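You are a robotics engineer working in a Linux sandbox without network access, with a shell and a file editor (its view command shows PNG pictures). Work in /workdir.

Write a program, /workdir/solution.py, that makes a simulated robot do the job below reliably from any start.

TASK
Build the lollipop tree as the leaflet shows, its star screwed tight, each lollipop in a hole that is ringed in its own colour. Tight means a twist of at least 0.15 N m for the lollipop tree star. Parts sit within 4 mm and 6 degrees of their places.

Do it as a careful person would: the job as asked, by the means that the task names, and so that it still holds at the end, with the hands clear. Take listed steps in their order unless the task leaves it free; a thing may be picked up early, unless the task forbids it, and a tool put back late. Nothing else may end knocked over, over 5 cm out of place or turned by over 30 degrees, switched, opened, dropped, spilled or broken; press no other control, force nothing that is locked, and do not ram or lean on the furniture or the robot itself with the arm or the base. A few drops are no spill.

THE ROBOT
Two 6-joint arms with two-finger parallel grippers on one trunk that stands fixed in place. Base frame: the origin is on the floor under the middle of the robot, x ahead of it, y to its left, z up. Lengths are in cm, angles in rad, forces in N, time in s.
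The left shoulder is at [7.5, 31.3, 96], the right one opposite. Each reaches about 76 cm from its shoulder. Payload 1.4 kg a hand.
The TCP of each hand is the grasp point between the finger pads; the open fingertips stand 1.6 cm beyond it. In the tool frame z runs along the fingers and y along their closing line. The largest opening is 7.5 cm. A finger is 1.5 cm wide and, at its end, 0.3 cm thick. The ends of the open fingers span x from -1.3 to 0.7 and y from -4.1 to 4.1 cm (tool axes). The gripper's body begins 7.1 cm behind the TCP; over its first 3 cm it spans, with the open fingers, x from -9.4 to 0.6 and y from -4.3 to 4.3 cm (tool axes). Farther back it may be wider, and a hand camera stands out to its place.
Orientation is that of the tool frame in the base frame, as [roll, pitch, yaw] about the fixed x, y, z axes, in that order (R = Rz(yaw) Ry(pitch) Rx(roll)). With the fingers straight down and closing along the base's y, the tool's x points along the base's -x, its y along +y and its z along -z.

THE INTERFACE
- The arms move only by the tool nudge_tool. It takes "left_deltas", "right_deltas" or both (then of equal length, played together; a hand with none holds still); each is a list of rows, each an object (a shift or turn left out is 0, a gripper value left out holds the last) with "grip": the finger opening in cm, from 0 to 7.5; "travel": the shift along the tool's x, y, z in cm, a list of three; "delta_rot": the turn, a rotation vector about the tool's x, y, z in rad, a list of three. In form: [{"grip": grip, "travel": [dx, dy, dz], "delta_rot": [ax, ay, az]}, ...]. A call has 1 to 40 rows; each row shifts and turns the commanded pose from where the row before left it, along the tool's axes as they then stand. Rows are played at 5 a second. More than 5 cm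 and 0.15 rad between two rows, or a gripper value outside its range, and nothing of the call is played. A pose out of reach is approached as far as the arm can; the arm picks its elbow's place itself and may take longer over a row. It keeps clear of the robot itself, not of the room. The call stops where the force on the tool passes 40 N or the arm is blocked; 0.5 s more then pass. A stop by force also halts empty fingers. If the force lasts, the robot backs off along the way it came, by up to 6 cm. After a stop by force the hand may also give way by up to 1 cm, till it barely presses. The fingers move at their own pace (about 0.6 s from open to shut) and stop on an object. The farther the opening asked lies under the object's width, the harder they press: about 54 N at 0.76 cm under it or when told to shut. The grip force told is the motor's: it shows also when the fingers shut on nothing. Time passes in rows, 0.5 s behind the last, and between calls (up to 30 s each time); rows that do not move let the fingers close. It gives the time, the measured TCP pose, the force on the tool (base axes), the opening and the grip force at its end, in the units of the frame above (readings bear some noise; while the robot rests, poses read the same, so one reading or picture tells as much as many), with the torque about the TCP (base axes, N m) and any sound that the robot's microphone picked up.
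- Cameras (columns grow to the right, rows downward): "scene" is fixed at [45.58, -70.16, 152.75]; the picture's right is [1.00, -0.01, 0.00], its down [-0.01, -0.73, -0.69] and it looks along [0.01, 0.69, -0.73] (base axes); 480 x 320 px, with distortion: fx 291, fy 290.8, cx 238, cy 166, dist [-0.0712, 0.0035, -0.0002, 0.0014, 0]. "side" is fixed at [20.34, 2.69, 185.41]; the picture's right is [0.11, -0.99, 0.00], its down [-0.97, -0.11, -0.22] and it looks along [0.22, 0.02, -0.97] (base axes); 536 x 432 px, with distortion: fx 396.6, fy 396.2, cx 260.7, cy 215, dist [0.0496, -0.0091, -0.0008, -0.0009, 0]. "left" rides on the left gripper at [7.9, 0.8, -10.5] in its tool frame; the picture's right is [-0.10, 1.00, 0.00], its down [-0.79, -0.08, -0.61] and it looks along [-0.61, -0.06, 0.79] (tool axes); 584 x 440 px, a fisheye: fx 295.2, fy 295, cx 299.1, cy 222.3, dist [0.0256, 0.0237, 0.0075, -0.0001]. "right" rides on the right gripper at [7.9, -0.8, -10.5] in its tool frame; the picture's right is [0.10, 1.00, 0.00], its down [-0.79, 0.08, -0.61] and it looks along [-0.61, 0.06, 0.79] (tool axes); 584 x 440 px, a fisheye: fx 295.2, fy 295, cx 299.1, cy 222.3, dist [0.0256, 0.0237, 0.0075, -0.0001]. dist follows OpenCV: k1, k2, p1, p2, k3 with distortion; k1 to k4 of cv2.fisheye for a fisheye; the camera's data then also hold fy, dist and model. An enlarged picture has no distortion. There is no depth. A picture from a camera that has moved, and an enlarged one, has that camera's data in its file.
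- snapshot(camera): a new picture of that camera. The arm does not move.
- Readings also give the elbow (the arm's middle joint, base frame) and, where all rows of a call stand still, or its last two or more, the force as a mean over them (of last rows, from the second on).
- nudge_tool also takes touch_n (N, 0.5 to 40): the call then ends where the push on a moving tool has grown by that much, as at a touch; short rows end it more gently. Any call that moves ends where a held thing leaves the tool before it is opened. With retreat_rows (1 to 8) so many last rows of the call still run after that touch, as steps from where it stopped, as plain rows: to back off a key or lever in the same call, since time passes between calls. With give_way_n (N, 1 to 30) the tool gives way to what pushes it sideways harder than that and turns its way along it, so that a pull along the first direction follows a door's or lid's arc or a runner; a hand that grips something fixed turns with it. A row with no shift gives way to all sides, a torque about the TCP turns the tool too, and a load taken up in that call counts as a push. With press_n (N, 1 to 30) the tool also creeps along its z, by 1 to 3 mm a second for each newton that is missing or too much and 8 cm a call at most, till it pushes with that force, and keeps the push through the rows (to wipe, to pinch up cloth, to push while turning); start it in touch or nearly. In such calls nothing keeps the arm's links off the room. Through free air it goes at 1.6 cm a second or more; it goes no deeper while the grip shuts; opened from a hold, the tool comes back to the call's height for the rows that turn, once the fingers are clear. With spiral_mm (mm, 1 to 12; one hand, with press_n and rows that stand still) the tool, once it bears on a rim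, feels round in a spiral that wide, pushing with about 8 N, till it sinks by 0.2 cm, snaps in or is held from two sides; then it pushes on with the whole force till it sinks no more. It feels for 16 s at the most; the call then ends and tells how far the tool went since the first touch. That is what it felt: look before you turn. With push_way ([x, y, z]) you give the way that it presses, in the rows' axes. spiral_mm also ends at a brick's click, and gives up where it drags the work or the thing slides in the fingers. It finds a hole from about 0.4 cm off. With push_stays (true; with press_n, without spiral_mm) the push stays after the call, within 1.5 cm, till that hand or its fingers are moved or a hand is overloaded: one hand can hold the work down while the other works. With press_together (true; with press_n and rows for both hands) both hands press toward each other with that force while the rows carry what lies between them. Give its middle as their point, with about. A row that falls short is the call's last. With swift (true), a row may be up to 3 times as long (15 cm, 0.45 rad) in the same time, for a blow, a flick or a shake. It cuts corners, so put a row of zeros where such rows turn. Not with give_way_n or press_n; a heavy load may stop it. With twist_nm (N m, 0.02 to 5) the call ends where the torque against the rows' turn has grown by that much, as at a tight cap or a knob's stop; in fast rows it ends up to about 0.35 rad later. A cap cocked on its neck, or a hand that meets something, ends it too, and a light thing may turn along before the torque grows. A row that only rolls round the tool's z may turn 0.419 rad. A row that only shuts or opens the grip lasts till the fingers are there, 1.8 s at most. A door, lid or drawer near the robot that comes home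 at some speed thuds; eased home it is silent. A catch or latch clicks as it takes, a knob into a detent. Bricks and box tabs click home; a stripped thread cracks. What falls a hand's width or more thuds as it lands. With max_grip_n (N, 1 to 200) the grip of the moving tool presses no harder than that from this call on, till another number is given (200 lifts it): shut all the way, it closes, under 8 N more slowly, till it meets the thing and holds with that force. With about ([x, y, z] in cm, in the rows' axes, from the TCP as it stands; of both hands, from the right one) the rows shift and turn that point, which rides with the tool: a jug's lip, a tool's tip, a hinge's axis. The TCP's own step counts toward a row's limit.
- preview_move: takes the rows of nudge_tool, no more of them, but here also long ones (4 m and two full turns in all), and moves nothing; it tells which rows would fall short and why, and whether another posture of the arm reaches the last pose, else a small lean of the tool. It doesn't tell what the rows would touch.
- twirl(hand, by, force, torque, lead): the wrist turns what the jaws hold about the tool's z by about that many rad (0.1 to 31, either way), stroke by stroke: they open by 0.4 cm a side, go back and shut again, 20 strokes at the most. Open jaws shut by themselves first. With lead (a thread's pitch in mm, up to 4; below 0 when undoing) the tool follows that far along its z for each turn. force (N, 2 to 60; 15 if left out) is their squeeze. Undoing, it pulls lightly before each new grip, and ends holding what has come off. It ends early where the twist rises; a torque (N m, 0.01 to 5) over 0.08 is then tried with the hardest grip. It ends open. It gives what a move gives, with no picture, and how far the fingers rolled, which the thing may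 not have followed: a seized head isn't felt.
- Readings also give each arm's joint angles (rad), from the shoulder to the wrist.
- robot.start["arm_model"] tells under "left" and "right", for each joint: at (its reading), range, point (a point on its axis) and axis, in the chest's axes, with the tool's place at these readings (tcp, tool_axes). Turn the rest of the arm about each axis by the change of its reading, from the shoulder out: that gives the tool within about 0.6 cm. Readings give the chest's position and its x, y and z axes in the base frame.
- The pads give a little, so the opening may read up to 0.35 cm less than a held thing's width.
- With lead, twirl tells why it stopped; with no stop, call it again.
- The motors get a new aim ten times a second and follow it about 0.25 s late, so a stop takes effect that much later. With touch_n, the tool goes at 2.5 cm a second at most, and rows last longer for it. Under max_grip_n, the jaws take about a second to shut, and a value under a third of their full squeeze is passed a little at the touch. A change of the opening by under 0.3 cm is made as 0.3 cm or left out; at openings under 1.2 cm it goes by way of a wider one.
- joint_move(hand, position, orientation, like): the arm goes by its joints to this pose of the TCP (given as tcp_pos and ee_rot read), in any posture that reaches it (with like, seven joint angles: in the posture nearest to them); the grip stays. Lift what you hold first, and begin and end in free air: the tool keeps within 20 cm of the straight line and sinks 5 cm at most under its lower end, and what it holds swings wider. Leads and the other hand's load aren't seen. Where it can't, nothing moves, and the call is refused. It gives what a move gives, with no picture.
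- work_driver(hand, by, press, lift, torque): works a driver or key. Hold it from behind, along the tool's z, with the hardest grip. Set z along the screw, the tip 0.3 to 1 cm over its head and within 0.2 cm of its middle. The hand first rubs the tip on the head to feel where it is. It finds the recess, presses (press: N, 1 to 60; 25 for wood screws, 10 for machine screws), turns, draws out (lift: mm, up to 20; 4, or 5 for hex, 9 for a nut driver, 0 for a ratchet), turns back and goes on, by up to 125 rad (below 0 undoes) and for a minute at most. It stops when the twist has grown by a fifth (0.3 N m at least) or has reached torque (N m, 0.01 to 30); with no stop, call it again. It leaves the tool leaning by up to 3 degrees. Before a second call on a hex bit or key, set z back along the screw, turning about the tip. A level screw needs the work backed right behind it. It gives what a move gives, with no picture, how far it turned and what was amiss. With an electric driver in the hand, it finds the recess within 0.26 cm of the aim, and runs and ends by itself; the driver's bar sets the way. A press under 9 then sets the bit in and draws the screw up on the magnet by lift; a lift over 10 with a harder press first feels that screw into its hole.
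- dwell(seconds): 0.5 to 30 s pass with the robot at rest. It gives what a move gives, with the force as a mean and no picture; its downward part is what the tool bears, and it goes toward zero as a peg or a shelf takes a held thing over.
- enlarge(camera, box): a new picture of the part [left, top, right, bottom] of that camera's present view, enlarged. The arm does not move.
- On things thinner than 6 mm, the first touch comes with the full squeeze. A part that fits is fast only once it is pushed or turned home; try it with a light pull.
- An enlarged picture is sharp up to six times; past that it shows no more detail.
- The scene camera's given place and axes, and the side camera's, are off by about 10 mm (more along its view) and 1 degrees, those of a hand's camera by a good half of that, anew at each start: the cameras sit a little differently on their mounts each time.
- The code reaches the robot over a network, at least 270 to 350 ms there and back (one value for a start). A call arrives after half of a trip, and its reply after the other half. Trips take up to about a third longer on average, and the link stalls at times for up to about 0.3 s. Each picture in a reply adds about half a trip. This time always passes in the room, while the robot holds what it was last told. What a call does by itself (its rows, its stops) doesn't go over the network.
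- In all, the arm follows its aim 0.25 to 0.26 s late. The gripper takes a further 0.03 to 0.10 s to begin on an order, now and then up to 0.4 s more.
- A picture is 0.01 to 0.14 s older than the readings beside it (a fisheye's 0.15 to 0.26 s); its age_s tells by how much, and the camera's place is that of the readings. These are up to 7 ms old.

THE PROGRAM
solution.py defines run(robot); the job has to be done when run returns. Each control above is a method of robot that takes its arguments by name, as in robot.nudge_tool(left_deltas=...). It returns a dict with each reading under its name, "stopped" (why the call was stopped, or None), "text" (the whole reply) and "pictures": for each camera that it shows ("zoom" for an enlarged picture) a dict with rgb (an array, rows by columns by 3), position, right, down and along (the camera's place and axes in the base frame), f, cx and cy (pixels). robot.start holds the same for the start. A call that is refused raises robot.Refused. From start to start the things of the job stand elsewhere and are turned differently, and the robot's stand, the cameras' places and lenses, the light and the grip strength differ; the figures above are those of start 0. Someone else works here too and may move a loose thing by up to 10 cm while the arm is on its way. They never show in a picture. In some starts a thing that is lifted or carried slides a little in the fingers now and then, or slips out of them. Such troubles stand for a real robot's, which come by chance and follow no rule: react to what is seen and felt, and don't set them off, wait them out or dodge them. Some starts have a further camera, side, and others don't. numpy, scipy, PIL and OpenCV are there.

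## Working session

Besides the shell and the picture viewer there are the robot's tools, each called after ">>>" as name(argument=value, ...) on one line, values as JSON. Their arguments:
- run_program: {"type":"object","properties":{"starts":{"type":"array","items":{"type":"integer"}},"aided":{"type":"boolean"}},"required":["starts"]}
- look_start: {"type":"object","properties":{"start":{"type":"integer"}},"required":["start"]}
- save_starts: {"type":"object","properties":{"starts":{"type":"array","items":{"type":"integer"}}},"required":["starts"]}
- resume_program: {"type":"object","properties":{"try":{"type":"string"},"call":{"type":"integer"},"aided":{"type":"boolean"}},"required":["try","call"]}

Start 0 reads:
clock: 0.0
left_tcp_pos: [23.24, 49.42, 99.78]
left_ee_rot: [3.13, 0.0, -3.141]
left_ft_force: [0.0, 0.2, 0.0]
left_torque: [0.01, -0.03, -0.01]
left_grip_width: 7.5
left_finger_force: 0.0
left_joint angles: [-0.726, 0.065, 0.0, 1.689, 1.381, 1.581, -0.726]
left_elbow: [8.8, 32.51, 122.29]
right_tcp_pos: [28.57, -42.66, 97.03]
right_ee_rot: [-3.129, 0.003, 3.138]
right_ft_force: [0.1, 0.1, 0.3]
right_torque: [-0.02, -0.02, 0.0]
right_grip_width: 7.5
right_finger_force: 0.1
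right_joint angles: [-0.435, 0.093, 0.0, 1.768, 1.274, 1.581, -0.431]
right_elbow: [10.0, -31.9, 122.32]
chest position: [-0.01, -0.02, 96.01]
chest axes: [[1.0, 0.0, 0.0], [0.0, 1.0, 0.0], [0.0, 0.0, 1.0]]
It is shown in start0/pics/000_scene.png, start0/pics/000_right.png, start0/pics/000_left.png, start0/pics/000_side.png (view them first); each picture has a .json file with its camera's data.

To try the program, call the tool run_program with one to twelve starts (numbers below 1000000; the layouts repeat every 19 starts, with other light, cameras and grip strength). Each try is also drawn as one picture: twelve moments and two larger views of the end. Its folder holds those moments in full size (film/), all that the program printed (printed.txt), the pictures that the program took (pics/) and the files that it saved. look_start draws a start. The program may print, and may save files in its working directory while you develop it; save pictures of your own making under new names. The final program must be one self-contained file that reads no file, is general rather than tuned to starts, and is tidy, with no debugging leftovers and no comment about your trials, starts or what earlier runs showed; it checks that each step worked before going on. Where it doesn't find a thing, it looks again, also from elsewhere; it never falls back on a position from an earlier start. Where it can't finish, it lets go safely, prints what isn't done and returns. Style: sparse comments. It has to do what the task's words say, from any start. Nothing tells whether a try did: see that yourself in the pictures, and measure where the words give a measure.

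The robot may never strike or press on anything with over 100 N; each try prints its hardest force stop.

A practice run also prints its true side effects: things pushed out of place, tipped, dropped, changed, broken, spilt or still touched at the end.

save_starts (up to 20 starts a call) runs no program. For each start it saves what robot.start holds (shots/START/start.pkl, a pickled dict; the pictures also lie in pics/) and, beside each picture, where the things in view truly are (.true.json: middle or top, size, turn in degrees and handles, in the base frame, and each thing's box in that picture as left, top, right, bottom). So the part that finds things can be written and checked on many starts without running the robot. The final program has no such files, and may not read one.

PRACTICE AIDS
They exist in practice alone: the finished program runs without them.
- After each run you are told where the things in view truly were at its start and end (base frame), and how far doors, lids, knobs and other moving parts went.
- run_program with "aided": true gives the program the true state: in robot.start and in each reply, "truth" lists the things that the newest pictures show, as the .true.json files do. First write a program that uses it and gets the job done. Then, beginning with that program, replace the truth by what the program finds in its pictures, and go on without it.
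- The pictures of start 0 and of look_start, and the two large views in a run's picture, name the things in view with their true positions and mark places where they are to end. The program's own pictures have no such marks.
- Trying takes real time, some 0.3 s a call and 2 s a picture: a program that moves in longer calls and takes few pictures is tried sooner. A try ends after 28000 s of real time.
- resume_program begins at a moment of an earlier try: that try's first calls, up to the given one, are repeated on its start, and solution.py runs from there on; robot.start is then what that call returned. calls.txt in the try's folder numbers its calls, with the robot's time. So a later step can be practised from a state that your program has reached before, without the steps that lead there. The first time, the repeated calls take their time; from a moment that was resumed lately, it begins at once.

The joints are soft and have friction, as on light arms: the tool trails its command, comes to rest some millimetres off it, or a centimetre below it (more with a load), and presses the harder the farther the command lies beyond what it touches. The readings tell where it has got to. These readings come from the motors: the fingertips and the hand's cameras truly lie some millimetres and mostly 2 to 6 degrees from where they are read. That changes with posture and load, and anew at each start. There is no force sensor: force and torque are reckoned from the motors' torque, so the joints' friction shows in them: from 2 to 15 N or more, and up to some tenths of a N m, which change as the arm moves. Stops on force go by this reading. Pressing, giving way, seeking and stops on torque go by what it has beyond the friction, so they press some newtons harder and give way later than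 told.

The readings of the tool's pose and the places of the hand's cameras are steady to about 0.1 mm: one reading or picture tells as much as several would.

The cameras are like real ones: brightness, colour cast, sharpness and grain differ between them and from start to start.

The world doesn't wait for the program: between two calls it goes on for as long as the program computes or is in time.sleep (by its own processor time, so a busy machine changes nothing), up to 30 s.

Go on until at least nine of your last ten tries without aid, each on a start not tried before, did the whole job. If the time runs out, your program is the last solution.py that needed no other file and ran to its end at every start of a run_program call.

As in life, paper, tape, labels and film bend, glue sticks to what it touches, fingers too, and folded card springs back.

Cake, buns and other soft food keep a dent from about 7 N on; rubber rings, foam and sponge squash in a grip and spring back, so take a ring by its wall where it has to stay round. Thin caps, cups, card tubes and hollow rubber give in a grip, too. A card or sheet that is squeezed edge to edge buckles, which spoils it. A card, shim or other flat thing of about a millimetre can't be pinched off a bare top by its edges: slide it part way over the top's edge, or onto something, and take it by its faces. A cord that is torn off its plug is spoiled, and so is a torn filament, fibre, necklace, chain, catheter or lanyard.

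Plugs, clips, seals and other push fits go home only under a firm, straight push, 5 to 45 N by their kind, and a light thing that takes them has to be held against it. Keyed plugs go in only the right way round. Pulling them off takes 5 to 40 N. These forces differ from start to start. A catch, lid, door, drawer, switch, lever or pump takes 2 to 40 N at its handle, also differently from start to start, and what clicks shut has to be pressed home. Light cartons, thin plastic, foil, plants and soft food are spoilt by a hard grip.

```bash
cd /workdir; ls -laR . | head -50; cat start0/pics/*.json; nproc; free -g; python3 -V
```

```text
.:
total 16
drwxr-xr-x  4 agent agent 4096 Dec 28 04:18 .
drwxr-xr-x 22 root  root  4096 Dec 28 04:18 ..
drwxr-xr-x  2 agent agent 4096 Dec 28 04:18 pics
drwxr-xr-x  3 agent agent 4096 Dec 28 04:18 start0

./pics:
total 8
drwxr-xr-x 2 agent agent 4096 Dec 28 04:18 .
drwxr-xr-x 4 agent agent 4096 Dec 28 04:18 ..

./start0:
total 12
drwxr-xr-x 3 agent agent 4096 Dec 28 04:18 .
drwxr-xr-x 4 agent agent 4096 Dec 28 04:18 ..
drwxr-xr-x 2 agent agent 4096 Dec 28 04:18 pics

./start0/pics:
total 1408
drwxr-xr-x 2 agent agent   4096 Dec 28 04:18 .
drwxr-xr-x 3 agent agent   4096 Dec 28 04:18 ..
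-rw-r--r-- 1 agent agent    272 Jan  1  1970 000_left.json
-rw-r--r-- 1 agent agent 381723 Jan  1  1970 000_left.png
-rw-r--r-- 1 agent agent    274 Jan  1  1970 000_right.json
-rw-r--r-- 1 agent agent 394696 Jan  1  1970 000_right.png
-rw-r--r-- 1 agent agent    272 Jan  1  1970 000_scene.json
-rw-r--r-- 1 agent agent 255342 Jan  1  1970 000_scene.png
-rw-r--r-- 1 agent agent    275 Jan  1  1970 000_side.json
-rw-r--r-- 1 agent agent 373707 Jan  1  1970 000_side.png
{"position": [15.29, 50.01, 110.27], "right": [0.0978, 0.9951, 0.0123], "down": [0.7866, -0.0848, 0.6117], "along": [0.6098, -0.0501, -0.791], "f": 295.2, "cx": 299.1, "cy": 222.3, "fy": 295.0, "dist": [0.0256, 0.0237, 0.0075, -0.0001], "model": "fisheye", "age_s": 0.168}{"position": [20.59, -43.35, 107.58], "right": [-0.0939, 0.9955, -0.0134], "down": [0.7851, 0.0823, 0.6138], "along": [0.6122, 0.0472, -0.7894], "f": 295.2, "cx": 299.1, "cy": 222.3, "fy": 295.0, "dist": [0.0256, 0.0237, 0.0075, -0.0001], "model": "fisheye", "age_s": 0.181}{"position": [45.58, -70.16, 152.75], "right": [1.0, -0.0073, 0.0], "down": [-0.0053, -0.7262, -0.6874], "along": [0.005, 0.6874, -0.7263], "f": 291.0, "cx": 238.0, "cy": 166.0, "fy": 290.8, "dist": [-0.0712, 0.0035, -0.0002, 0.0014, 0], "model": "radial", "age_s": 0.092}{"position": [20.34, 2.69, 185.41], "right": [0.1101, -0.9939, 0.0], "down": [-0.9685, -0.1073, -0.2246], "along": [0.2233, 0.0247, -0.9744], "f": 396.6, "cx": 260.7, "cy": 215.0, "fy": 396.2, "dist": [0.0496, -0.0091, -0.0008, -0.0009, 0], "model": "radial", "age_s": 0.086}2
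               total        used        free      shared  buff/cache   available
Mem:               3           0           3           0           0           3
Swap:              0           0           0
Python 3.13.15
```

View /workdir/start0/pics/000_scene.png

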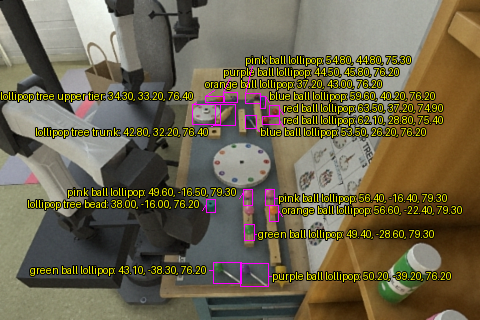

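View /workdir/start0/pics/000_side.png

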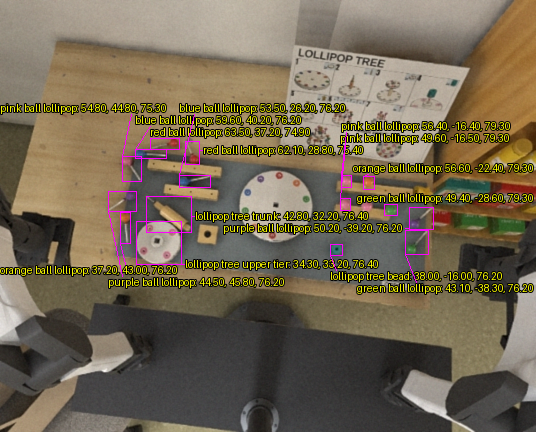

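View /workdir/start0/pics/000_left.png

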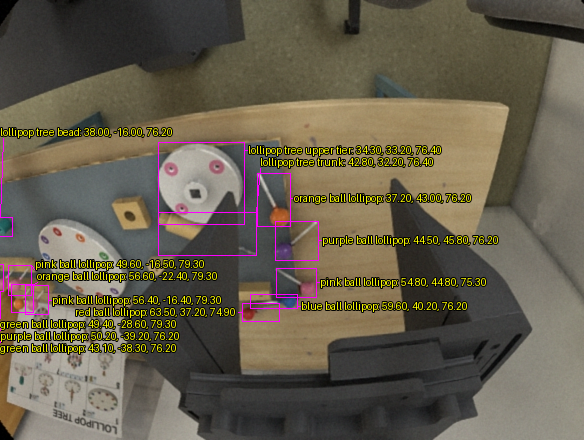

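View /workdir/start0/pics/000_right.png

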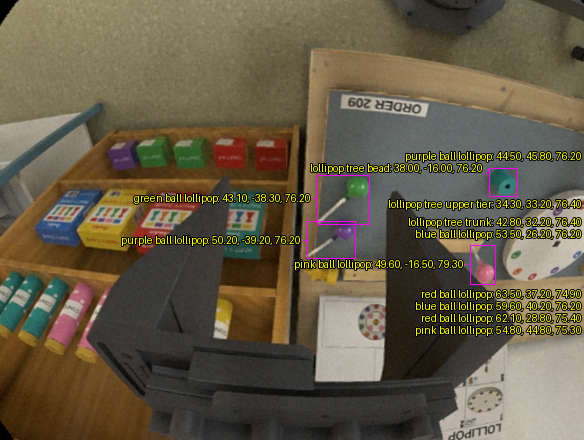

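>>> save_starts(starts=[0,1,2,3,4,5,6,7,8,9,10,11,12,13,14,15,16,17,18])

```text
shots/0: start.pkl, pics/000_scene.true.json, pics/000_right.true.json, pics/000_left.true.json, pics/000_side.true.json
shots/1: start.pkl, pics/000_scene.true.json, pics/000_right.true.json, pics/000_left.true.json, pics/000_side.true.json
shots/2: start.pkl, pics/000_scene.true.json, pics/000_right.true.json, pics/000_left.true.json, pics/000_side.true.json
shots/3: start.pkl, pics/000_scene.true.json, pics/000_right.true.json, pics/000_left.true.json, pics/000_side.true.json
shots/4: start.pkl, pics/000_scene.true.json, pics/000_right.true.json, pics/000_left.true.json, pics/000_side.true.json
shots/5: start.pkl, pics/000_scene.true.json, pics/000_right.true.json, pics/000_left.true.json, pics/000_side.true.json
shots/6: start.pkl, pics/000_scene.true.json, pics/000_right.true.json, pics/000_left.true.json, pics/000_side.true.json
shots/7: start.pkl, pics/000_scene.true.json, pics/000_right.true.json, pics/000_left.true.json, pics/000_side.true.json
shots/8: start.pkl, pics/000_scene.true.json, pics/000_right.true.json, pics/000_left.true.json, pics/000_side.true.json
shots/9: start.pkl, pics/000_scene.true.json, pics/000_right.true.json, pics/000_left.true.json, pics/000_side.true.json
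shots/10: start.pkl, pics/000_scene.true.json, pics/000_right.true.json, pics/000_left.true.json, pics/000_side.true.json
shots/11: start.pkl, pics/000_scene.true.json, pics/000_right.true.json, pics/000_left.true.json, pics/000_side.true.json
start 12: the simulator could not run this start; take another
shots/13: start.pkl, pics/000_scene.true.json, pics/000_right.true.json, pics/000_left.true.json, pics/000_side.true.json
shots/14: start.pkl, pics/000_scene.true.json, pics/000_right.true.json, pics/000_left.true.json, pics/000_side.true.json
shots/15: start.pkl, pics/000_scene.true.json, pics/000_right.true.json, pics/000_left.true.json, pics/000_side.true.json
shots/16: start.pkl, pics/000_scene.true.json, pics/000_right.true.json, pics/000_left.true.json, pics/000_side.true.json
shots/17: start.pkl, pics/000_scene.true.json, pics/000_right.true.json, pics/000_left.true.json, pics/000_side.true.json
shots/18: start.pkl, pics/000_scene.true.json, pics/000_right.true.json, pics/000_left.true.json, pics/000_side.true.json
```

```bash
cd /workdir; ls shots/0 shots/0/pics; cat shots/0/pics/000_side.true.json; echo; python3 -c "
import pickle
d=pickle.load(open('shots/0/start.pkl','rb'))
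for k,v in d.items():
    if k=='pictures':
        for c,p in v.items(): print(c,{a:(b.shape if hasattr(b,'shape') else b) for a,b in p.items()})
    else: print(k,':',v)
"; pip list 2>/dev/null
```

```text
shots/0:
pics
start.pkl

shots/0/pics:
000_left.json
000_left.png
000_left.true.json
000_right.json
000_right.png
000_right.true.json
000_scene.json
000_scene.png
000_scene.true.json
000_side.json
000_side.png
000_side.true.json
{"time_s": 0.0, "things": [{"name": "lollipop tree trunk", "centre": [42.8, 32.2, 76.4], "size": [3.0, 3.0, 16.0], "yaw": 150.0, "tilt": 90, "foot_top_z": [74.6, 78.2], "box": [146, 196, 191, 232]}, {"name": "lollipop tree upper tier", "centre": [34.3, 33.2, 76.4], "size": [12.0, 12.0, 3.1], "yaw": 86.0, "tilt": 0, "foot_top_z": [74.9, 78.0], "box": [136, 221, 181, 264]}, {"name": "lollipop tree bead", "centre": [38.0, -16.0, 76.2], "size": [2.8, 2.8, 2.6], "yaw": -90.0, "tilt": 0, "foot_top_z": [74.9, 77.5], "box": [330, 244, 342, 255]}, {"name": "red ball lollipop", "centre": [63.5, 37.2, 74.9], "size": [2.7, 2.6, 8.8], "yaw": -156.0, "tilt": 81, "foot_top_z": [72.4, 77.3], "box": [150, 138, 179, 149]}, {"name": "orange ball lollipop", "centre": [56.6, -22.4, 79.3], "size": [2.7, 2.6, 8.8], "yaw": -90.0, "tilt": 2, "foot_top_z": [74.8, 83.8], "box": [363, 176, 374, 189]}, {"name": "green ball lollipop", "centre": [49.4, -28.6, 79.3], "size": [2.7, 2.6, 8.8], "yaw": -90.0, "tilt": 2, "foot_top_z": [74.8, 83.8], "box": [384, 204, 397, 215]}, {"name": "blue ball lollipop", "centre": [59.6, 40.2, 76.2], "size": [2.7, 2.6, 8.8], "yaw": -177.0, "tilt": 90, "foot_top_z": [74.9, 77.5], "box": [135, 149, 166, 158]}, {"name": "purple ball lollipop", "centre": [50.2, -39.2, 76.2], "size": [2.7, 2.6, 8.8], "yaw": -132.0, "tilt": 90, "foot_top_z": [74.9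, 77.5], "box": [409, 207, 433, 229]}, {"name": "red ball lollipop", "centre": [62.1, 28.8, 75.4], "size": [2.7, 2.6, 8.8], "yaw": -58.0, "tilt": 74, "foot_top_z": [72.9, 77.8], "box": [185, 141, 199, 164]}, {"name": "orange ball lollipop", "centre": [37.2, 43.0, 76.2], "size": [2.7, 2.6, 8.8], "yaw": 106.0, "tilt": 90, "foot_top_z": [74.9, 77.5], "box": [120, 212, 130, 243]}, {"name": "green ball lollipop", "centre": [43.1, -38.3, 76.2], "size": [2.7, 2.6, 8.8], "yaw": -127.0, "tilt": 90, "foot_top_z": [74.9, 77.5], "box": [405, 230, 428, 254]}, {"name": "blue ball lollipop", "centre": [53.5, 26.2, 76.2], "size": [2.7, 2.6, 8.8], "yaw": -160.0, "tilt": 90, "foot_top_z": [74.9, 77.5], "box": [179, 175, 210, 187]}, {"name": "purple ball lollipop", "centre": [44.5, 45.8, 76.2], "size": [2.7, 2.6, 8.8], "yaw": 45.0, "tilt": 90, "foot_top_z": [74.9, 77.5], "box": [108, 191, 136, 211]}, {"name": "pink ball lollipop", "centre": [49.6, -16.5, 79.3], "size": [2.7, 2.6, 8.8], "yaw": -90.0, "tilt": 2, "foot_top_z": [74.9, 83.7], "box": [340, 198, 350, 210]}, {"name": "pink ball lollipop", "centre": [54.8, 44.8, 75.3], "size": [2.7, 2.6, 8.8], "yaw": 132.0, "tilt": 90, "foot_top_z": [74.0, 76.6], "box": [122, 156, 141, 181]}, {"name": "pink ball lollipop", "centre": [56.4, -16.4, 79.3], "size": [2.7, 2.6, 8.8], "yaw": -90.0, "tilt": 2, "foot_top_z": [74.8, 83.8], "box": [341, 175, 351, 187]}]}
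stopped : None
text : clock: 0.0
left_tcp_pos: [23.24, 49.42, 99.78]
left_ee_rot: [3.13, 0.0, -3.141]
left_ft_force: [0.0, 0.2, 0.0]
left_torque: [0.01, -0.03, -0.01]
left_grip_width: 7.5
left_finger_force: 0.0
left_joint angles: [-0.726, 0.065, 0.0, 1.689, 1.381, 1.581, -0.726]
left_elbow: [8.8, 32.51, 122.29]
right_tcp_pos: [28.57, -42.66, 97.03]
right_ee_rot: [-3.129, 0.003, 3.138]
right_ft_force: [0.1, 0.1, 0.3]
right_torque: [-0.02, -0.02, 0.0]
right_grip_width: 7.5
right_finger_force: 0.1
right_joint angles: [-0.435, 0.093, 0.0, 1.768, 1.274, 1.581, -0.431]
right_elbow: [10.0, -31.9, 122.32]
chest position: [-0.01, -0.02, 96.01]
chest axes: [[1.0, 0.0, 0.0], [0.0, 1.0, 0.0], [0.0, 0.0, 1.0]]
clock : 0.0
left_tcp_pos : [23.24, 49.42, 99.78]
left_ee_rot : [3.13, 0.0, -3.141]
left_ft_force : [0.0, 0.2, 0.0]
left_torque : [0.01, -0.03, -0.01]
left_grip_width : 7.5
left_finger_force : 0.0
left_joint angles : [-0.726, 0.065, 0.0, 1.689, 1.381, 1.581, -0.726]
left_elbow : [8.8, 32.51, 122.29]
right_tcp_pos : [28.57, -42.66, 97.03]
right_ee_rot : [-3.129, 0.003, 3.138]
right_ft_force : [0.1, 0.1, 0.3]
right_torque : [-0.02, -0.02, 0.0]
right_grip_width : 7.5
right_finger_force : 0.1
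right_joint angles : [-0.435, 0.093, 0.0, 1.768, 1.274, 1.581, -0.431]
right_elbow : [10.0, -31.9, 122.32]
chest position : [-0.01, -0.02, 96.01]
chest axes : [[1.0, 0.0, 0.0], [0.0, 1.0, 0.0], [0.0, 0.0, 1.0]]
scene {'position': (3,), 'right': (3,), 'down': (3,), 'along': (3,), 'f': 291.0, 'cx': 238.0, 'cy': 166.0, 'fy': 290.8, 'dist': (5,), 'model': 'radial', 'age_s': 0.092, 'rgb': (320, 480, 3)}
right {'position': (3,), 'right': (3,), 'down': (3,), 'along': (3,), 'f': 295.2, 'cx': 299.1, 'cy': 222.3, 'fy': 295.0, 'dist': (4,), 'model': 'fisheye', 'age_s': 0.181, 'rgb': (440, 584, 3)}
left {'position': (3,), 'right': (3,), 'down': (3,), 'along': (3,), 'f': 295.2, 'cx': 299.1, 'cy': 222.3, 'fy': 295.0, 'dist': (4,), 'model': 'fisheye', 'age_s': 0.168, 'rgb': (440, 584, 3)}
side {'position': (3,), 'right': (3,), 'down': (3,), 'along': (3,), 'f': 396.6, 'cx': 260.7, 'cy': 215.0, 'fy': 396.2, 'dist': (5,), 'model': 'radial', 'age_s': 0.086, 'rgb': (432, 536, 3)}
arm_model : {'left': {'at': [-0.72588, 0.06458, 0.0, 1.68878, 1.38003, 1.58057, -0.72571], 'range': [[-2.58309, 3.01942], [-1.53589, 2.05949], [0.0, 0.0], [0.03491, 3.05433], [-1.53589, 1.53589], [0.03491, 3.10669], [-2.05949, 2.05949]], 'point': [[6.0, 30.0, -4.09], [7.5, 31.33, 0.0], [7.5, 31.33, 0.0], [8.77, 32.46, 26.35], [27.6, 49.17, 27.8], [30.6, 51.84, 20.43], [27.65, 49.26, 16.87]], 'axis': [[0.0, 0.0, -1.0], [-0.6638, 0.7479, 0.0], [0.0, 0.0, 0.0], [-0.6638, 0.7479, 0.0], [-0.6638, 0.7479, 0.0], [0.7479, 0.6638, 0.0081], [0.0004, -0.0126, 0.9999]], 'slides': [False, False, False, False, False, False, False], 'tcp': [23.24, 49.42, 3.77], 'tool_axes': [[-1.0, -0.0003, 0.0004], [-0.0003, 0.9999, 0.0126], [-0.0004, 0.0126, -0.9999]]}, 'right': {'at': [-0.43424, 0.09198, 0.0, 1.76749, 1.27461, 1.58109, -0.43145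], 'range': [[-2.58309, 3.01942], [-1.53589, 2.05949], [0.0, 0.0], [0.03491, 3.05433], [-1.53589, 1.53589], [0.03491, 3.10669], [-2.05949, 2.05949]], 'point': [[6.0, -30.0, -4.09], [7.82, -30.84, 0.0], [7.82, -30.84, 0.0], [10.01, -31.86, 26.29], [32.87, -42.46, 25.07], [36.5, -44.15, 17.7], [32.93, -42.53, 14.14]], 'axis': [[0.0, 0.0, 1.0], [0.4207, 0.9072, 0.0], [0.0, 0.0, 0.0], [0.4207, 0.9072, 0.0], [0.4207, 0.9072, 0.0], [-0.9072, 0.4207, -0.0077], [0.0026, -0.0126, -0.9999]], 'slides': [False, False, False, False, False, False, False], 'tcp': [28.56, -42.68, 1.03], 'tool_axes': [[-1.0, 0.0028, -0.0026], [0.0029, 0.9999, -0.0126], [0.0026, -0.0126, -0.9999]]}}
```

```bash
cd /workdir; cat > /workdir/mont.py <<'E'
import pickle,numpy as np,cv2,sys
from PIL import Image
ims=[]
for s in range(19):
    try: d=pickle.load(open(f'shots/{s}/start.pkl','rb'))
    except: continue
    p=d['pictures']
    print(s,list(p), d['left_tcp_pos'],d['right_tcp_pos'], p['scene']['position'],p['scene']['rgb'].shape,p['scene']['f'], p['side']['position'] if 'side' in p else None, d['chest position'])
    im=p['scene']['rgb'].copy()
    im=cv2.resize(im,(480,320))
    cv2.putText(im,str(s),(5,25),0,0.8,(255,0,0),2)
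    ims.append(im)
for k in range(2):
    g=ims[k*9:k*9+9]
    Image.fromarray(np.vstack([np.hstack(g[i*3:i*3+3]) for i in range(3)])).save(f'm{k}.png')
E
python3 mont.py
cat > solution.py <<'E'
import numpy as np
from PIL import Image
def run(robot):
    r=robot.enlarge(camera='side',box=[280,30,480,180])
    print(r['text'])
    print({k:v for k,v in r['pictures']['zoom'].items() if k!='rgb'}, r['pictures']['zoom']['rgb'].shape)
    r=robot.enlarge(camera='side',box=[290,40,380,130])
    r=robot.enlarge(camera='side',box=[370,50,470,140])
    r=robot.enlarge(camera='side',box=[280,100,380,180])
    r=robot.enlarge(camera='side',box=[100,130,240,270])
    r=robot.enlarge(camera='side',box=[230,160,330,250])
    r=robot.enlarge(camera='side',box=[320,160,440,270])
    r=robot.enlarge(camera='scene',box=[180,80,300,200])
    r=robot.enlarge(camera='scene',box=[180,170,300,290])
    r=robot.enlarge(camera='left',box=[100,130,330,330])
    print({k:v for k,v in r['pictures']['zoom'].items() if k!='rgb'}, r['pictures']['zoom']['rgb'].shape)
    print(robot.start.get('truth'))
E
```

```text
0 ['scene', 'right', 'left', 'side'] [23.24, 49.42, 99.78] [28.57, -42.66, 97.03] [ 45.58 -70.16 152.75] (320, 480, 3) 291.0 [ 20.34   2.69 185.41] [-0.01, -0.02, 96.01]
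1 ['scene', 'right', 'left', 'side'] [28.51, 27.37, 103.14] [30.64, -29.97, 103.18] [ 70.37  71.11 152.15] (320, 480, 3) 307.1 [  2.7   27.79 215.79] [-0.01, 0.01, 96.01]
2 ['scene', 'right', 'left', 'side'] [26.56, 45.45, 99.42] [25.81, -47.06, 99.4] [  -1.58 -130.15  201.53] (320, 480, 3) 414.5 [ 20.44 -14.7  188.9 ] [0.01, 0.01, 95.98]
3 ['scene', 'right', 'left', 'side'] [30.97, 24.37, 97.28] [29.29, -41.04, 96.93] [ 60.58 -61.62 156.73] (320, 480, 3) 289.2 [  5.25  42.27 215.08] [0.0, 0.0, 95.99]
4 ['scene', 'right', 'left', 'side'] [28.98, 16.49, 103.03] [28.15, -43.37, 101.21] [ 60.37 104.47 171.17] (320, 480, 3) 403.6 [ 17.65  15.77 182.86] [0.01, -0.01, 96.0]
5 ['scene', 'right', 'left', 'side'] [22.12, 50.96, 101.65] [29.35, -41.32, 97.05] [ 49.02 119.1  155.22] (320, 480, 3) 414.5 [ 16.99   3.29 182.75] [-0.02, 0.0, 95.99]
6 ['scene', 'right', 'left', 'side'] [30.9, 24.44, 97.24] [28.91, -42.14, 96.89] [ 55.13  82.2  144.71] (320, 480, 3) 299.2 [-20.78 -65.46 126.77] [0.0, -0.0, 96.02]
7 ['scene', 'right', 'left', 'side'] [21.85, 49.8, 101.59] [29.07, -41.58, 97.02] [ 72.58  88.11 193.36] (320, 480, 3) 392.2 [ 10.78   4.29 188.47] [-0.01, -0.02, 96.0]
8 ['scene', 'right', 'left', 'side'] [34.12, 19.77, 97.23] [30.41, -13.63, 97.22] [-16.53 -61.97 193.62] (320, 480, 3) 414.5 [ 60.24  -6.37 184.14] [-0.02, 0.02, 96.0]
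9 ['scene', 'right', 'left', 'side'] [34.65, 18.99, 97.21] [27.16, -45.01, 97.23] [ 63.69 -42.79 179.3 ] (320, 480, 3) 295.1 [  3.83  36.39 194.2 ] [0.02, -0.0, 95.99]
10 ['scene', 'right', 'left', 'side'] [29.42, 15.75, 97.25] [31.29, -11.4, 97.23] [ 67.24  75.43 149.14] (320, 480, 3) 312.1 [ -20.79 -106.07  142.62] [0.0, 0.01, 96.01]
11 ['scene', 'right', 'left', 'side'] [29.89, 14.84, 97.24] [28.33, -43.75, 97.09] [ 58.21 -58.71 163.48] (320, 480, 3) 289.9 [ 10.98  30.26 185.73] [0.01, 0.02, 96.0]
13 ['scene', 'right', 'left', 'side'] [24.08, 48.49, 101.19] [27.86, -43.66, 96.94] [ 73.62  79.18 197.3 ] (320, 480, 3) 386.3 [  7.14  16.62 186.61] [-0.01, -0.0, 96.0]
14 ['scene', 'right', 'left', 'side'] [31.15, 24.54, 97.38] [29.08, -41.44, 96.91] [ 59.51 -58.77 161.82] (320, 480, 3) 337.3 [ 13.25  27.69 186.77] [-0.01, 0.01, 96.01]
15 ['scene', 'right', 'left', 'side'] [34.76, 25.59, 97.19] [28.22, -43.26, 96.99] [ -8.87  67.68 196.15] (320, 480, 3) 395.7 [ -4.16 -22.09 214.69] [-0.0, -0.01, 95.97]
16 ['scene', 'right', 'left', 'side'] [29.73, 15.23, 97.24] [28.42, -42.74, 96.77] [ 52.99 -55.85 170.96] (320, 480, 3) 289.7 [ 12.96  -4.97 188.33] [-0.01, -0.01, 95.98]
17 ['scene', 'right', 'left', 'side'] [31.09, 24.17, 97.22] [29.98, -39.87, 96.84] [ 76.74 111.46 162.73] (320, 480, 3) 414.5 [ 10.66  34.85 182.07] [-0.0, 0.0, 96.01]
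18 ['scene', 'right', 'left', 'side'] [33.93, 19.99, 97.24] [28.91, -41.72, 97.02] [  2.79   2.11 147.91] (320, 480, 3) 256.3 [ 43.35  28.18 186.43] [-0.01, 0.01, 96.0]
```

>>> run_program(starts=[0], aided=true)

```text
start 0: the program ran to its end; ended at 6 s after 10 calls; force stops 0; side effects: none; picture: runs/002_start0/film.png
truly, at the start (base frame, cm): lollipop tree trunk middle [42.8, 32.2, 76.4], turned 150.0 degrees; lollipop tree upper tier middle [34.3, 33.2, 76.4], turned 86.0 degrees; lollipop tree bead middle [38.0, -16.0, 76.2], turned -90.0 degrees; red ball lollipop middle [63.5, 37.2, 74.9], turned -156.0 degrees; orange ball lollipop middle [56.6, -22.4, 79.3], turned -90.0 degrees; green ball lollipop middle [49.4, -28.6, 79.3], turned -90.0 degrees; blue ball lollipop middle [59.6, 40.2, 76.2], turned -177.0 degrees; purple ball lollipop middle [50.2, -39.2, 76.2], turned -132.0 degrees; red ball lollipop middle [62.1, 28.8, 75.4], turned -58.0 degrees; orange ball lollipop middle [37.2, 43.0, 76.2], turned 106.0 degrees; green ball lollipop middle [43.1, -38.3, 76.2], turned -127.0 degrees; blue ball lollipop middle [53.5, 26.2, 76.2], turned -160.0 degrees; purple ball lollipop middle [44.5, 45.8, 76.2], turned 45.0 degrees; pink ball lollipop middle [49.6, -16.5, 79.3], turned -90.0 degrees; pink ball lollipop middle [54.8, 44.8, 75.3], turned 132.0 degrees; pink ball lollipop middle [56.4, -16.4, 79.3], turned -90.0 degrees
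truly, at the end (base frame, cm): lollipop tree trunk middle [42.8, 32.2, 76.4], turned 150.0 degrees; lollipop tree upper tier middle [34.3, 33.2, 76.4], turned 86.0 degrees; lollipop tree bead middle [38.0, -16.0, 76.2], turned -90.0 degrees; red ball lollipop middle [63.5, 37.2, 74.9], turned -156.0 degrees; orange ball lollipop middle [56.6, -22.4, 79.3], turned -90.0 degrees; green ball lollipop middle [49.4, -28.6, 79.3], turned -90.0 degrees; blue ball lollipop middle [59.6, 40.2, 76.2], turned -177.0 degrees; purple ball lollipop middle [50.2, -39.2, 76.2], turned -132.0 degrees; red ball lollipop middle [62.1, 28.8, 75.4], turned -58.0 degrees; orange ball lollipop middle [37.2, 43.0, 76.2], turned 106.0 degrees; green ball lollipop middle [43.1, -38.3, 76.2], turned -127.0 degrees; blue ball lollipop middle [53.5, 26.2, 76.2], turned -160.0 degrees; purple ball lollipop middle [44.5, 45.8, 76.2], turned 45.0 degrees; pink ball lollipop middle [49.6, -16.5, 79.3], turned -90.0 degrees; pink ball lollipop middle [54.8, 44.8, 75.3], turned 132.0 degrees; pink ball lollipop middle [56.4, -16.4, 79.3], turned -90.0 degrees
3 ,  50.02, 110.27]), 'right': array([0.0979, 0.9951, 0.0127]), 'down': array([ 0.7865, -0.0851,  0.6117]), 'along': array([ 0.6099, -0.0499, -0.791 ]), 'f': 629.3, 'cx': 514.9, 'cy': 270.3, 'age_s': 0.184} (584, 584, 3)
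[{'name': 'lollipop tree trunk', 'centre': [42.8, 32.2, 76.4], 'size': [3.0, 3.0, 16.0], 'yaw': 150.0, 'tilt': 90, 'foot_top_z': [74.6, 78.2]}, {'name': 'lollipop tree upper tier', 'centre': [34.3, 33.2, 76.4], 'size': [12.0, 12.0, 3.1], 'yaw': 86.0, 'tilt': 0, 'foot_top_z': [74.9, 78.0]}, {'name': 'lollipop tree bead', 'centre': [38.0, -16.0, 76.2], 'size': [2.8, 2.8, 2.6], 'yaw': -90.0, 'tilt': 0, 'foot_top_z': [74.9, 77.5]}, {'name': 'red ball lollipop', 'centre': [63.5, 37.2, 74.9], 'size': [2.7, 2.6, 8.8], 'yaw': -156.0, 'tilt': 81, 'foot_top_z': [72.4, 77.3]}, {'name': 'orange ball lollipop', 'centre': [56.6, -22.4, 79.3], 'size': [2.7, 2.6, 8.8], 'yaw': -90.0, 'tilt': 2, 'foot_top_z': [74.8, 83.8]}, {'name': 'green ball lollipop', 'centre': [49.4, -28.6, 79.3], 'size': [2.7, 2.6, 8.8], 'yaw': -90.0, 'tilt': 2, 'foot_top_z': [74.8, 83.8]}, {'name': 'blue ball lollipop', 'centre': [59.6, 40.2, 76.2], 'size': [2.7, 2.6, 8.8], 'yaw': -177.0, 'tilt': 90, 'foot_top_z': [74.9, 77.5]}, {'name': 'purple ball lollipop', 'centre': [50.2, -39.2, 76.2], 'size': [2.7, 2.6, 8.8], 'yaw': -132.0, 'tilt': 90, 'foot_top_z': [74.9, 77.5]}, {'name': 'red ball lollipop', 'centre': [62.1, 28.8, 75.4], 'size': [2.7, 2.6, 8.8], 'yaw': -58.0, 'tilt': 74, 'foot_top_z': [72.9, 77.8]}, {'name': 'orange ball lollipop', 'centre': [37.2, 43.0, 76.2], 'size': [2.7, 2.6, 8.8], 'yaw': 106.0, 'tilt': 90, 'foot_top_z': [74.9, 77.5]}, {'name': 'green ball lollipop', 'centre': [43.1, -38.3, 76.2], 'size': [2.7, 2.6, 8.8], 'yaw': -127.0, 'tilt': 90, 'foot_top_z': [74.9, 77.5]}, {'name': 'blue ball lollipop', 'centre': [53.5, 26.2, 76.2], 'size': [2.7, 2.6, 8.8], 'yaw': -160.0, 'tilt': 90, 'foot_top_z': [74.9, 77.5]}, {'name': 'purple ball lollipop', 'centre': [44.5, 45.8, 76.2], 'size': [2.7, 2.6, 8.8],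 'yaw': 45.0, 'tilt': 90, 'foot_top_z': [74.9, 77.5]}, {'name': 'pink ball lollipop', 'centre': [49.6, -16.5, 79.3], 'size': [2.7, 2.6, 8.8], 'yaw': -90.0, 'tilt': 2, 'foot_top_z': [74.9, 83.7]}, {'name': 'pink ball lollipop', 'centre': [54.8, 44.8, 75.3], 'size': [2.7, 2.6, 8.8], 'yaw': 132.0, 'tilt': 90, 'foot_top_z': [74.0, 76.6]}, {'name': 'pink ball lollipop', 'centre': [56.4, -16.4, 79.3], 'size': [2.7, 2.6, 8.8], 'yaw': -90.0, 'tilt': 2, 'foot_top_z': [74.8, 83.8]}]
```

```bash
cd /workdir; ls -R runs/002_start0; cat runs/002_start0/calls.txt; head -c 2500 runs/002_start0/printed.txt
```

```text
runs/002_start0:
calls.txt
film
film.png
pics
printed.txt
solution.py

runs/002_start0/film:
00_0s.png
01_0s.png
02_0s.png
03_5s.png
04_5s.png
05_5s.png
06_5s.png
07_5s.png
08_5s.png
09_6s.png
10_6s.png
11_6s.png

runs/002_start0/pics:
000_left.json
000_left.png
000_right.json
000_right.png
000_scene.json
000_scene.png
000_side.json
000_side.png
001_zoom.json
001_zoom.png
002_zoom.json
002_zoom.png
003_zoom.json
003_zoom.png
004_zoom.json
004_zoom.png
005_zoom.json
005_zoom.png
006_zoom.json
006_zoom.png
007_zoom.json
007_zoom.png
008_zoom.json
008_zoom.png
009_zoom.json
009_zoom.png
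010_zoom.json
010_zoom.png
1 0.2 s enlarge
2 0.9 s enlarge
3 1.4 s enlarge
4 1.9 s enlarge
5 2.5 s enlarge
6 3.0 s enlarge
7 3.6 s enlarge
8 4.1 s enlarge
9 4.6 s enlarge
10 5.2 s enlarge
2.72 times; it has an f, cx and cy of its own
{'position': array([ 20.34,   2.69, 185.41]), 'right': array([ 0.1101, -0.9939,  0.    ]), 'down': array([-0.9685, -0.1073, -0.2246]), 'along': array([ 0.2233,  0.0247, -0.9744]), 'f': 1077.4, 'cx': -52.3, 'cy': 512.4, 'age_s': 0.096} (434, 536, 3)
{'position': array([ 15.3 ,  50.02, 110.27]), 'right': array([0.0979, 0.9951, 0.0127]), 'down': array([ 0.7865, -0.0851,  0.6117]), 'along': array([ 0.6099, -0.0499, -0.791 ]), 'f': 629.3, 'cx': 514.9, 'cy': 270.3, 'age_s': 0.184} (584, 584, 3)
[{'name': 'lollipop tree trunk', 'centre': [42.8, 32.2, 76.4], 'size': [3.0, 3.0, 16.0], 'yaw': 150.0, 'tilt': 90, 'foot_top_z': [74.6, 78.2]}, {'name': 'lollipop tree upper tier', 'centre': [34.3, 33.2, 76.4], 'size': [12.0, 12.0, 3.1], 'yaw': 86.0, 'tilt': 0, 'foot_top_z': [74.9, 78.0]}, {'name': 'lollipop tree bead', 'centre': [38.0, -16.0, 76.2], 'size': [2.8, 2.8, 2.6], 'yaw': -90.0, 'tilt': 0, 'foot_top_z': [74.9, 77.5]}, {'name': 'red ball lollipop', 'centre': [63.5, 37.2, 74.9], 'size': [2.7, 2.6, 8.8], 'yaw': -156.0, 'tilt': 81, 'foot_top_z': [72.4, 77.3]}, {'name': 'orange ball lollipop', 'centre': [56.6, -22.4, 79.3], 'size': [2.7, 2.6, 8.8], 'yaw': -90.0, 'tilt': 2, 'foot_top_z': [74.8, 83.8]}, {'name': 'green ball lollipop', 'centre': [49.4, -28.6, 79.3], 'size': [2.7, 2.6, 8.8], 'yaw': -90.0, 'tilt': 2, 'foot_top_z': [74.8, 83.8]}, {'name': 'blue ball lollipop', 'centre': [59.6, 40.2, 76.2], 'size': [2.7, 2.6, 8.8], 'yaw': -177.0, 'tilt': 90, 'foot_top_z': [74.9, 77.5]}, {'name': 'purple ball lollipop', 'centre': [50.2, -39.2, 76.2], 'size': [2.7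, 2.6, 8.8], 'yaw': -132.0, 'tilt': 90, 'foot_top_z': [74.9, 77.5]}, {'name': 'red ball lollipop', 'centre': [62.1, 28.8, 75.4], 'size': [2.7, 2.6, 8.8], 'yaw': -58.0, 'tilt': 74, 'foot_top_z': [72.9, 77.8]}, {'name': 'orange ball lollipop', 'centre': [37.2, 43.0, 76.2], 'size': [2.7, 2.6, 8.8], 'yaw': 106.0, 'tilt': 90, 'foot_top_z': [74.9, 77.5]}, {'name': 'green ball lollipop', 'centre': [43.1, -38.3, 76.2], 'size': [2.7, 2.6, 8.8], 'yaw': -127.0, 'tilt': 90, 'foot_top_z': [74.9, 77.5]}, {'name': 'blue ball lollipop', 'centre': [53.5, 26.2, 76.2], 'size': [2.7, 2.6, 8.8], 'yaw': -160.0, 'tilt': 90, 'foot_top_z': [74.9, 77.5]}, {'name': 'purple ball lollipop', 'centre': [44.5, 45.8, 76.2], 'size': [2.7, 2.6, 8.8], 'yaw': 45.0, 'tilt': 90, 'foot_top_z': [74.9, 77.5]}, {'name': 'pink ball lollipop', 'centre': [49.6, -16.5, 79.3], 'size': [2.7, 2.6, 8.8], 'yaw': -90.0, 'ti
```

View /workdir/runs/002_start0/film.png

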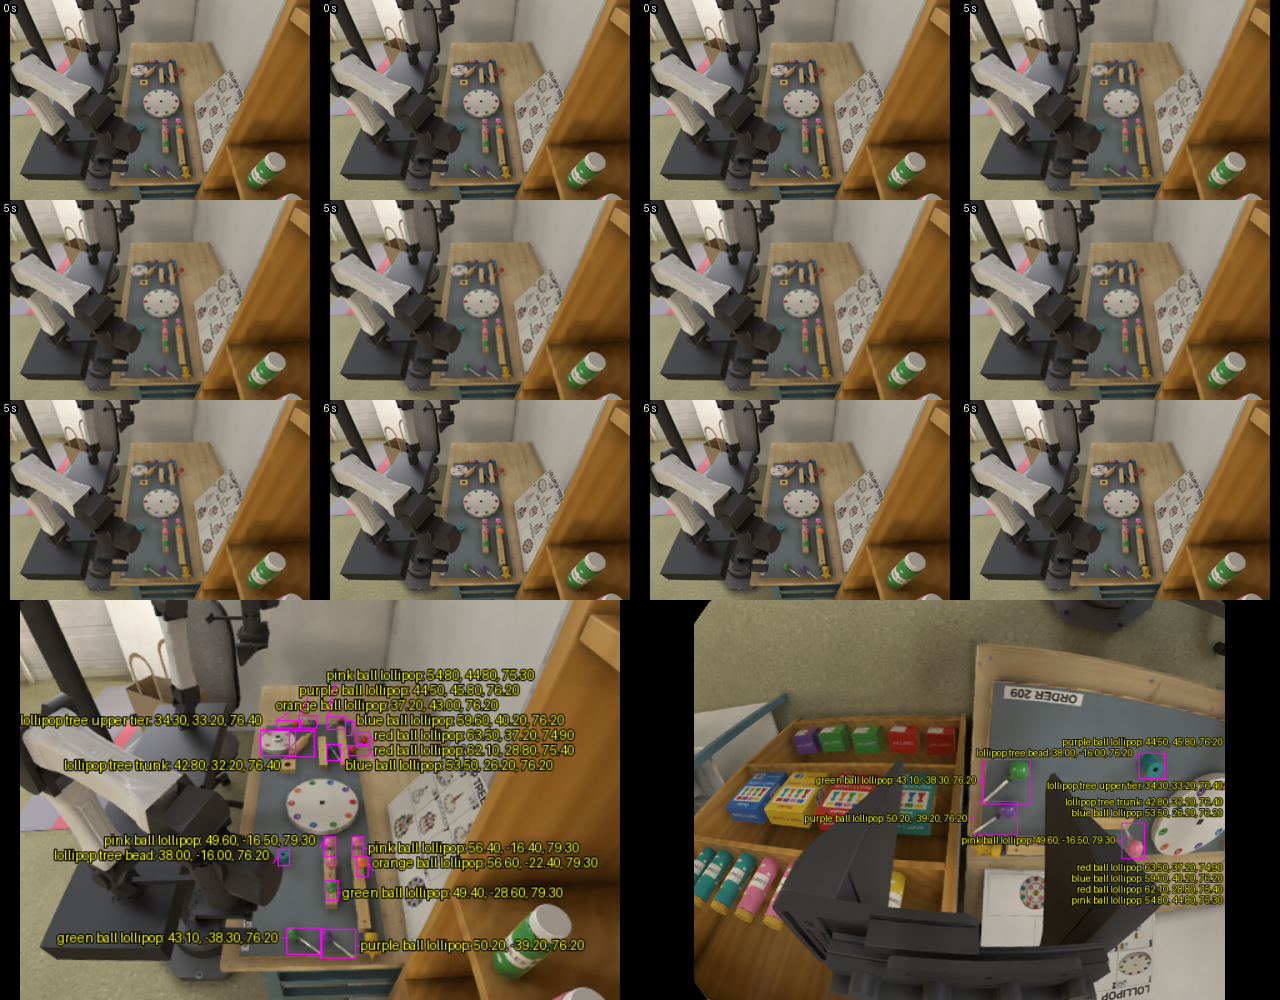

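View /workdir/m0.png

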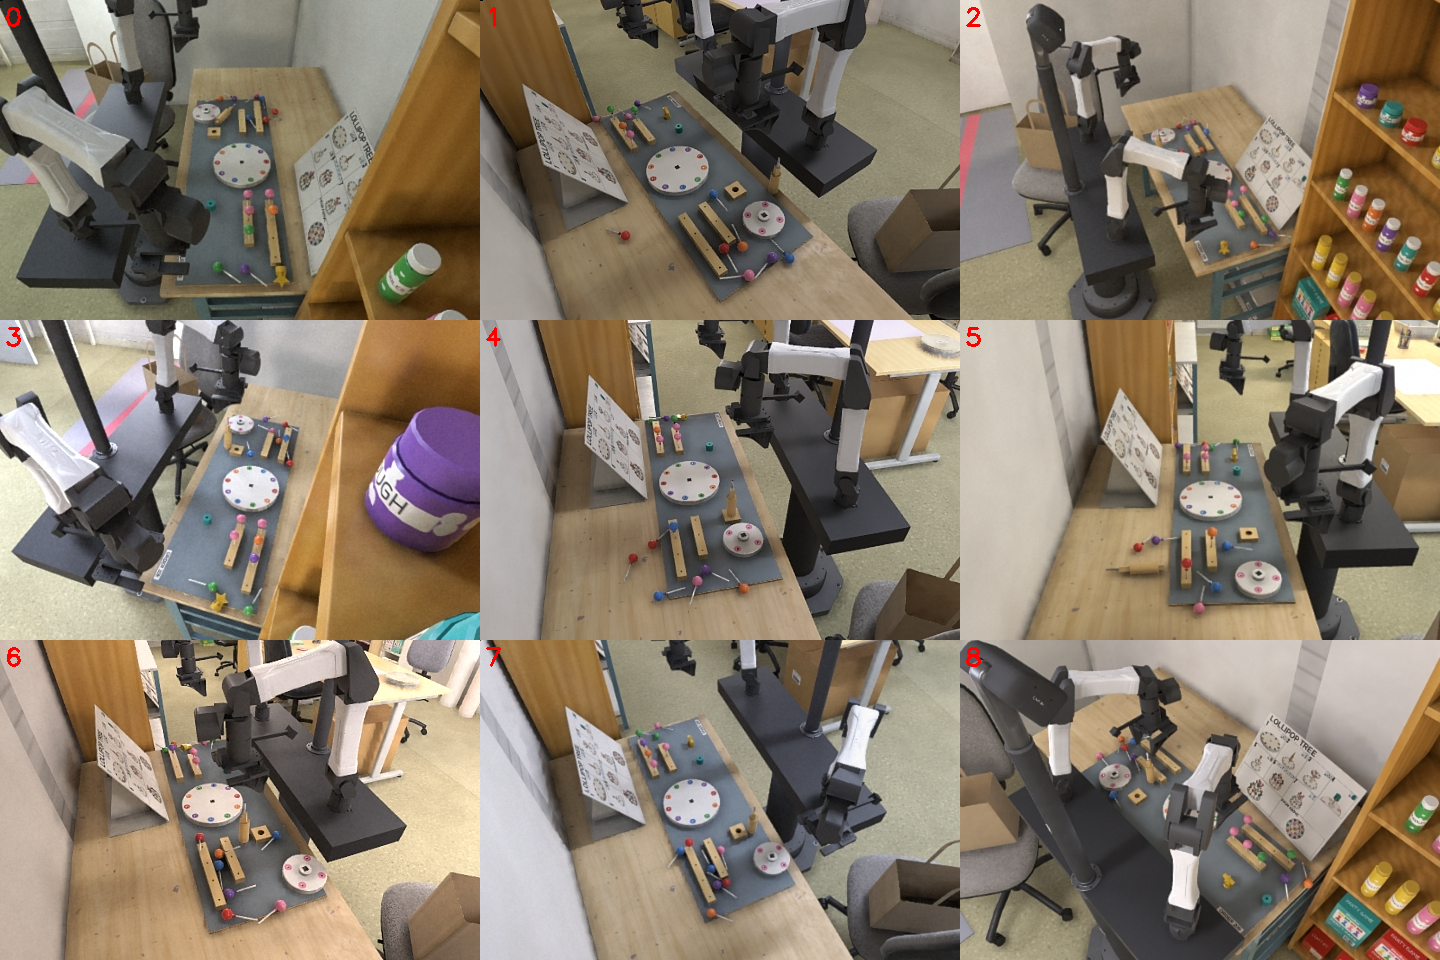

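View /workdir/m1.png

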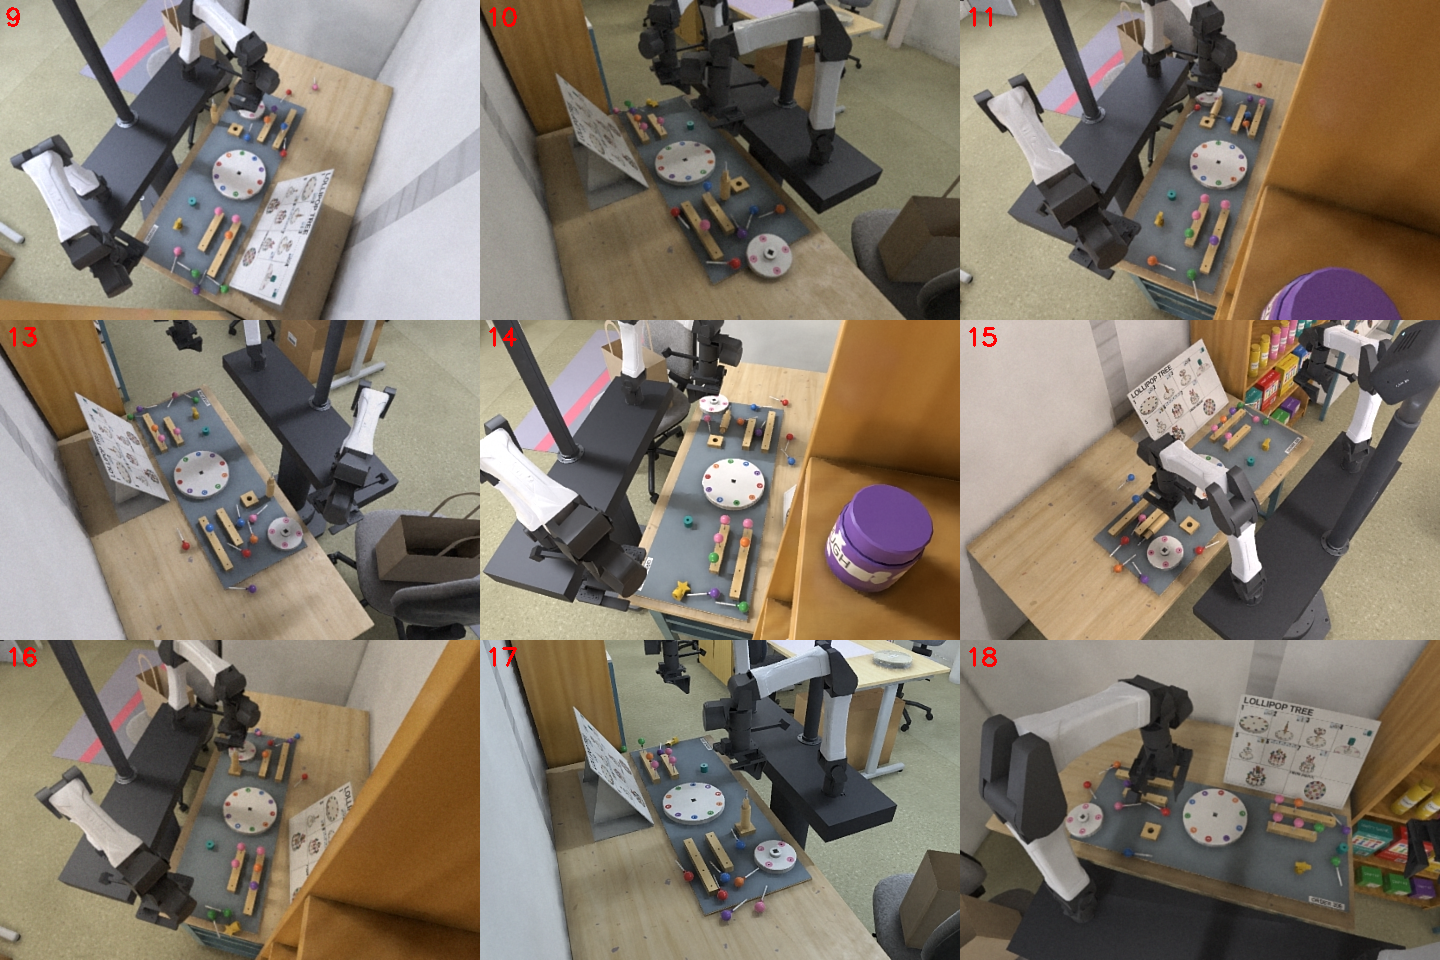

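```bash
cd /workdir; cat > mt.py <<'E'
import sys
from PIL import Image
import numpy as np
out=sys.argv[1]; n=int(sys.argv[2]); fs=sys.argv[3:]
ims=[Image.open(f).convert('RGB') for f in fs]
w=max(i.width for i in ims);h=max(i.height for i in ims)
M=Image.new('RGB',(w*n,h*((len(ims)+n-1)//n)))
for k,i in enumerate(ims): M.paste(i,(w*(k%n),h*(k//n)))
M.save(out)
E
P=runs/002_start0/pics; python3 mt.py a.png 2 $P/00[1-4]_zoom.png; python3 mt.py b.png 3 $P/00[5-9]_zoom.png $P/010_zoom.png
```

```text
(no output)
```

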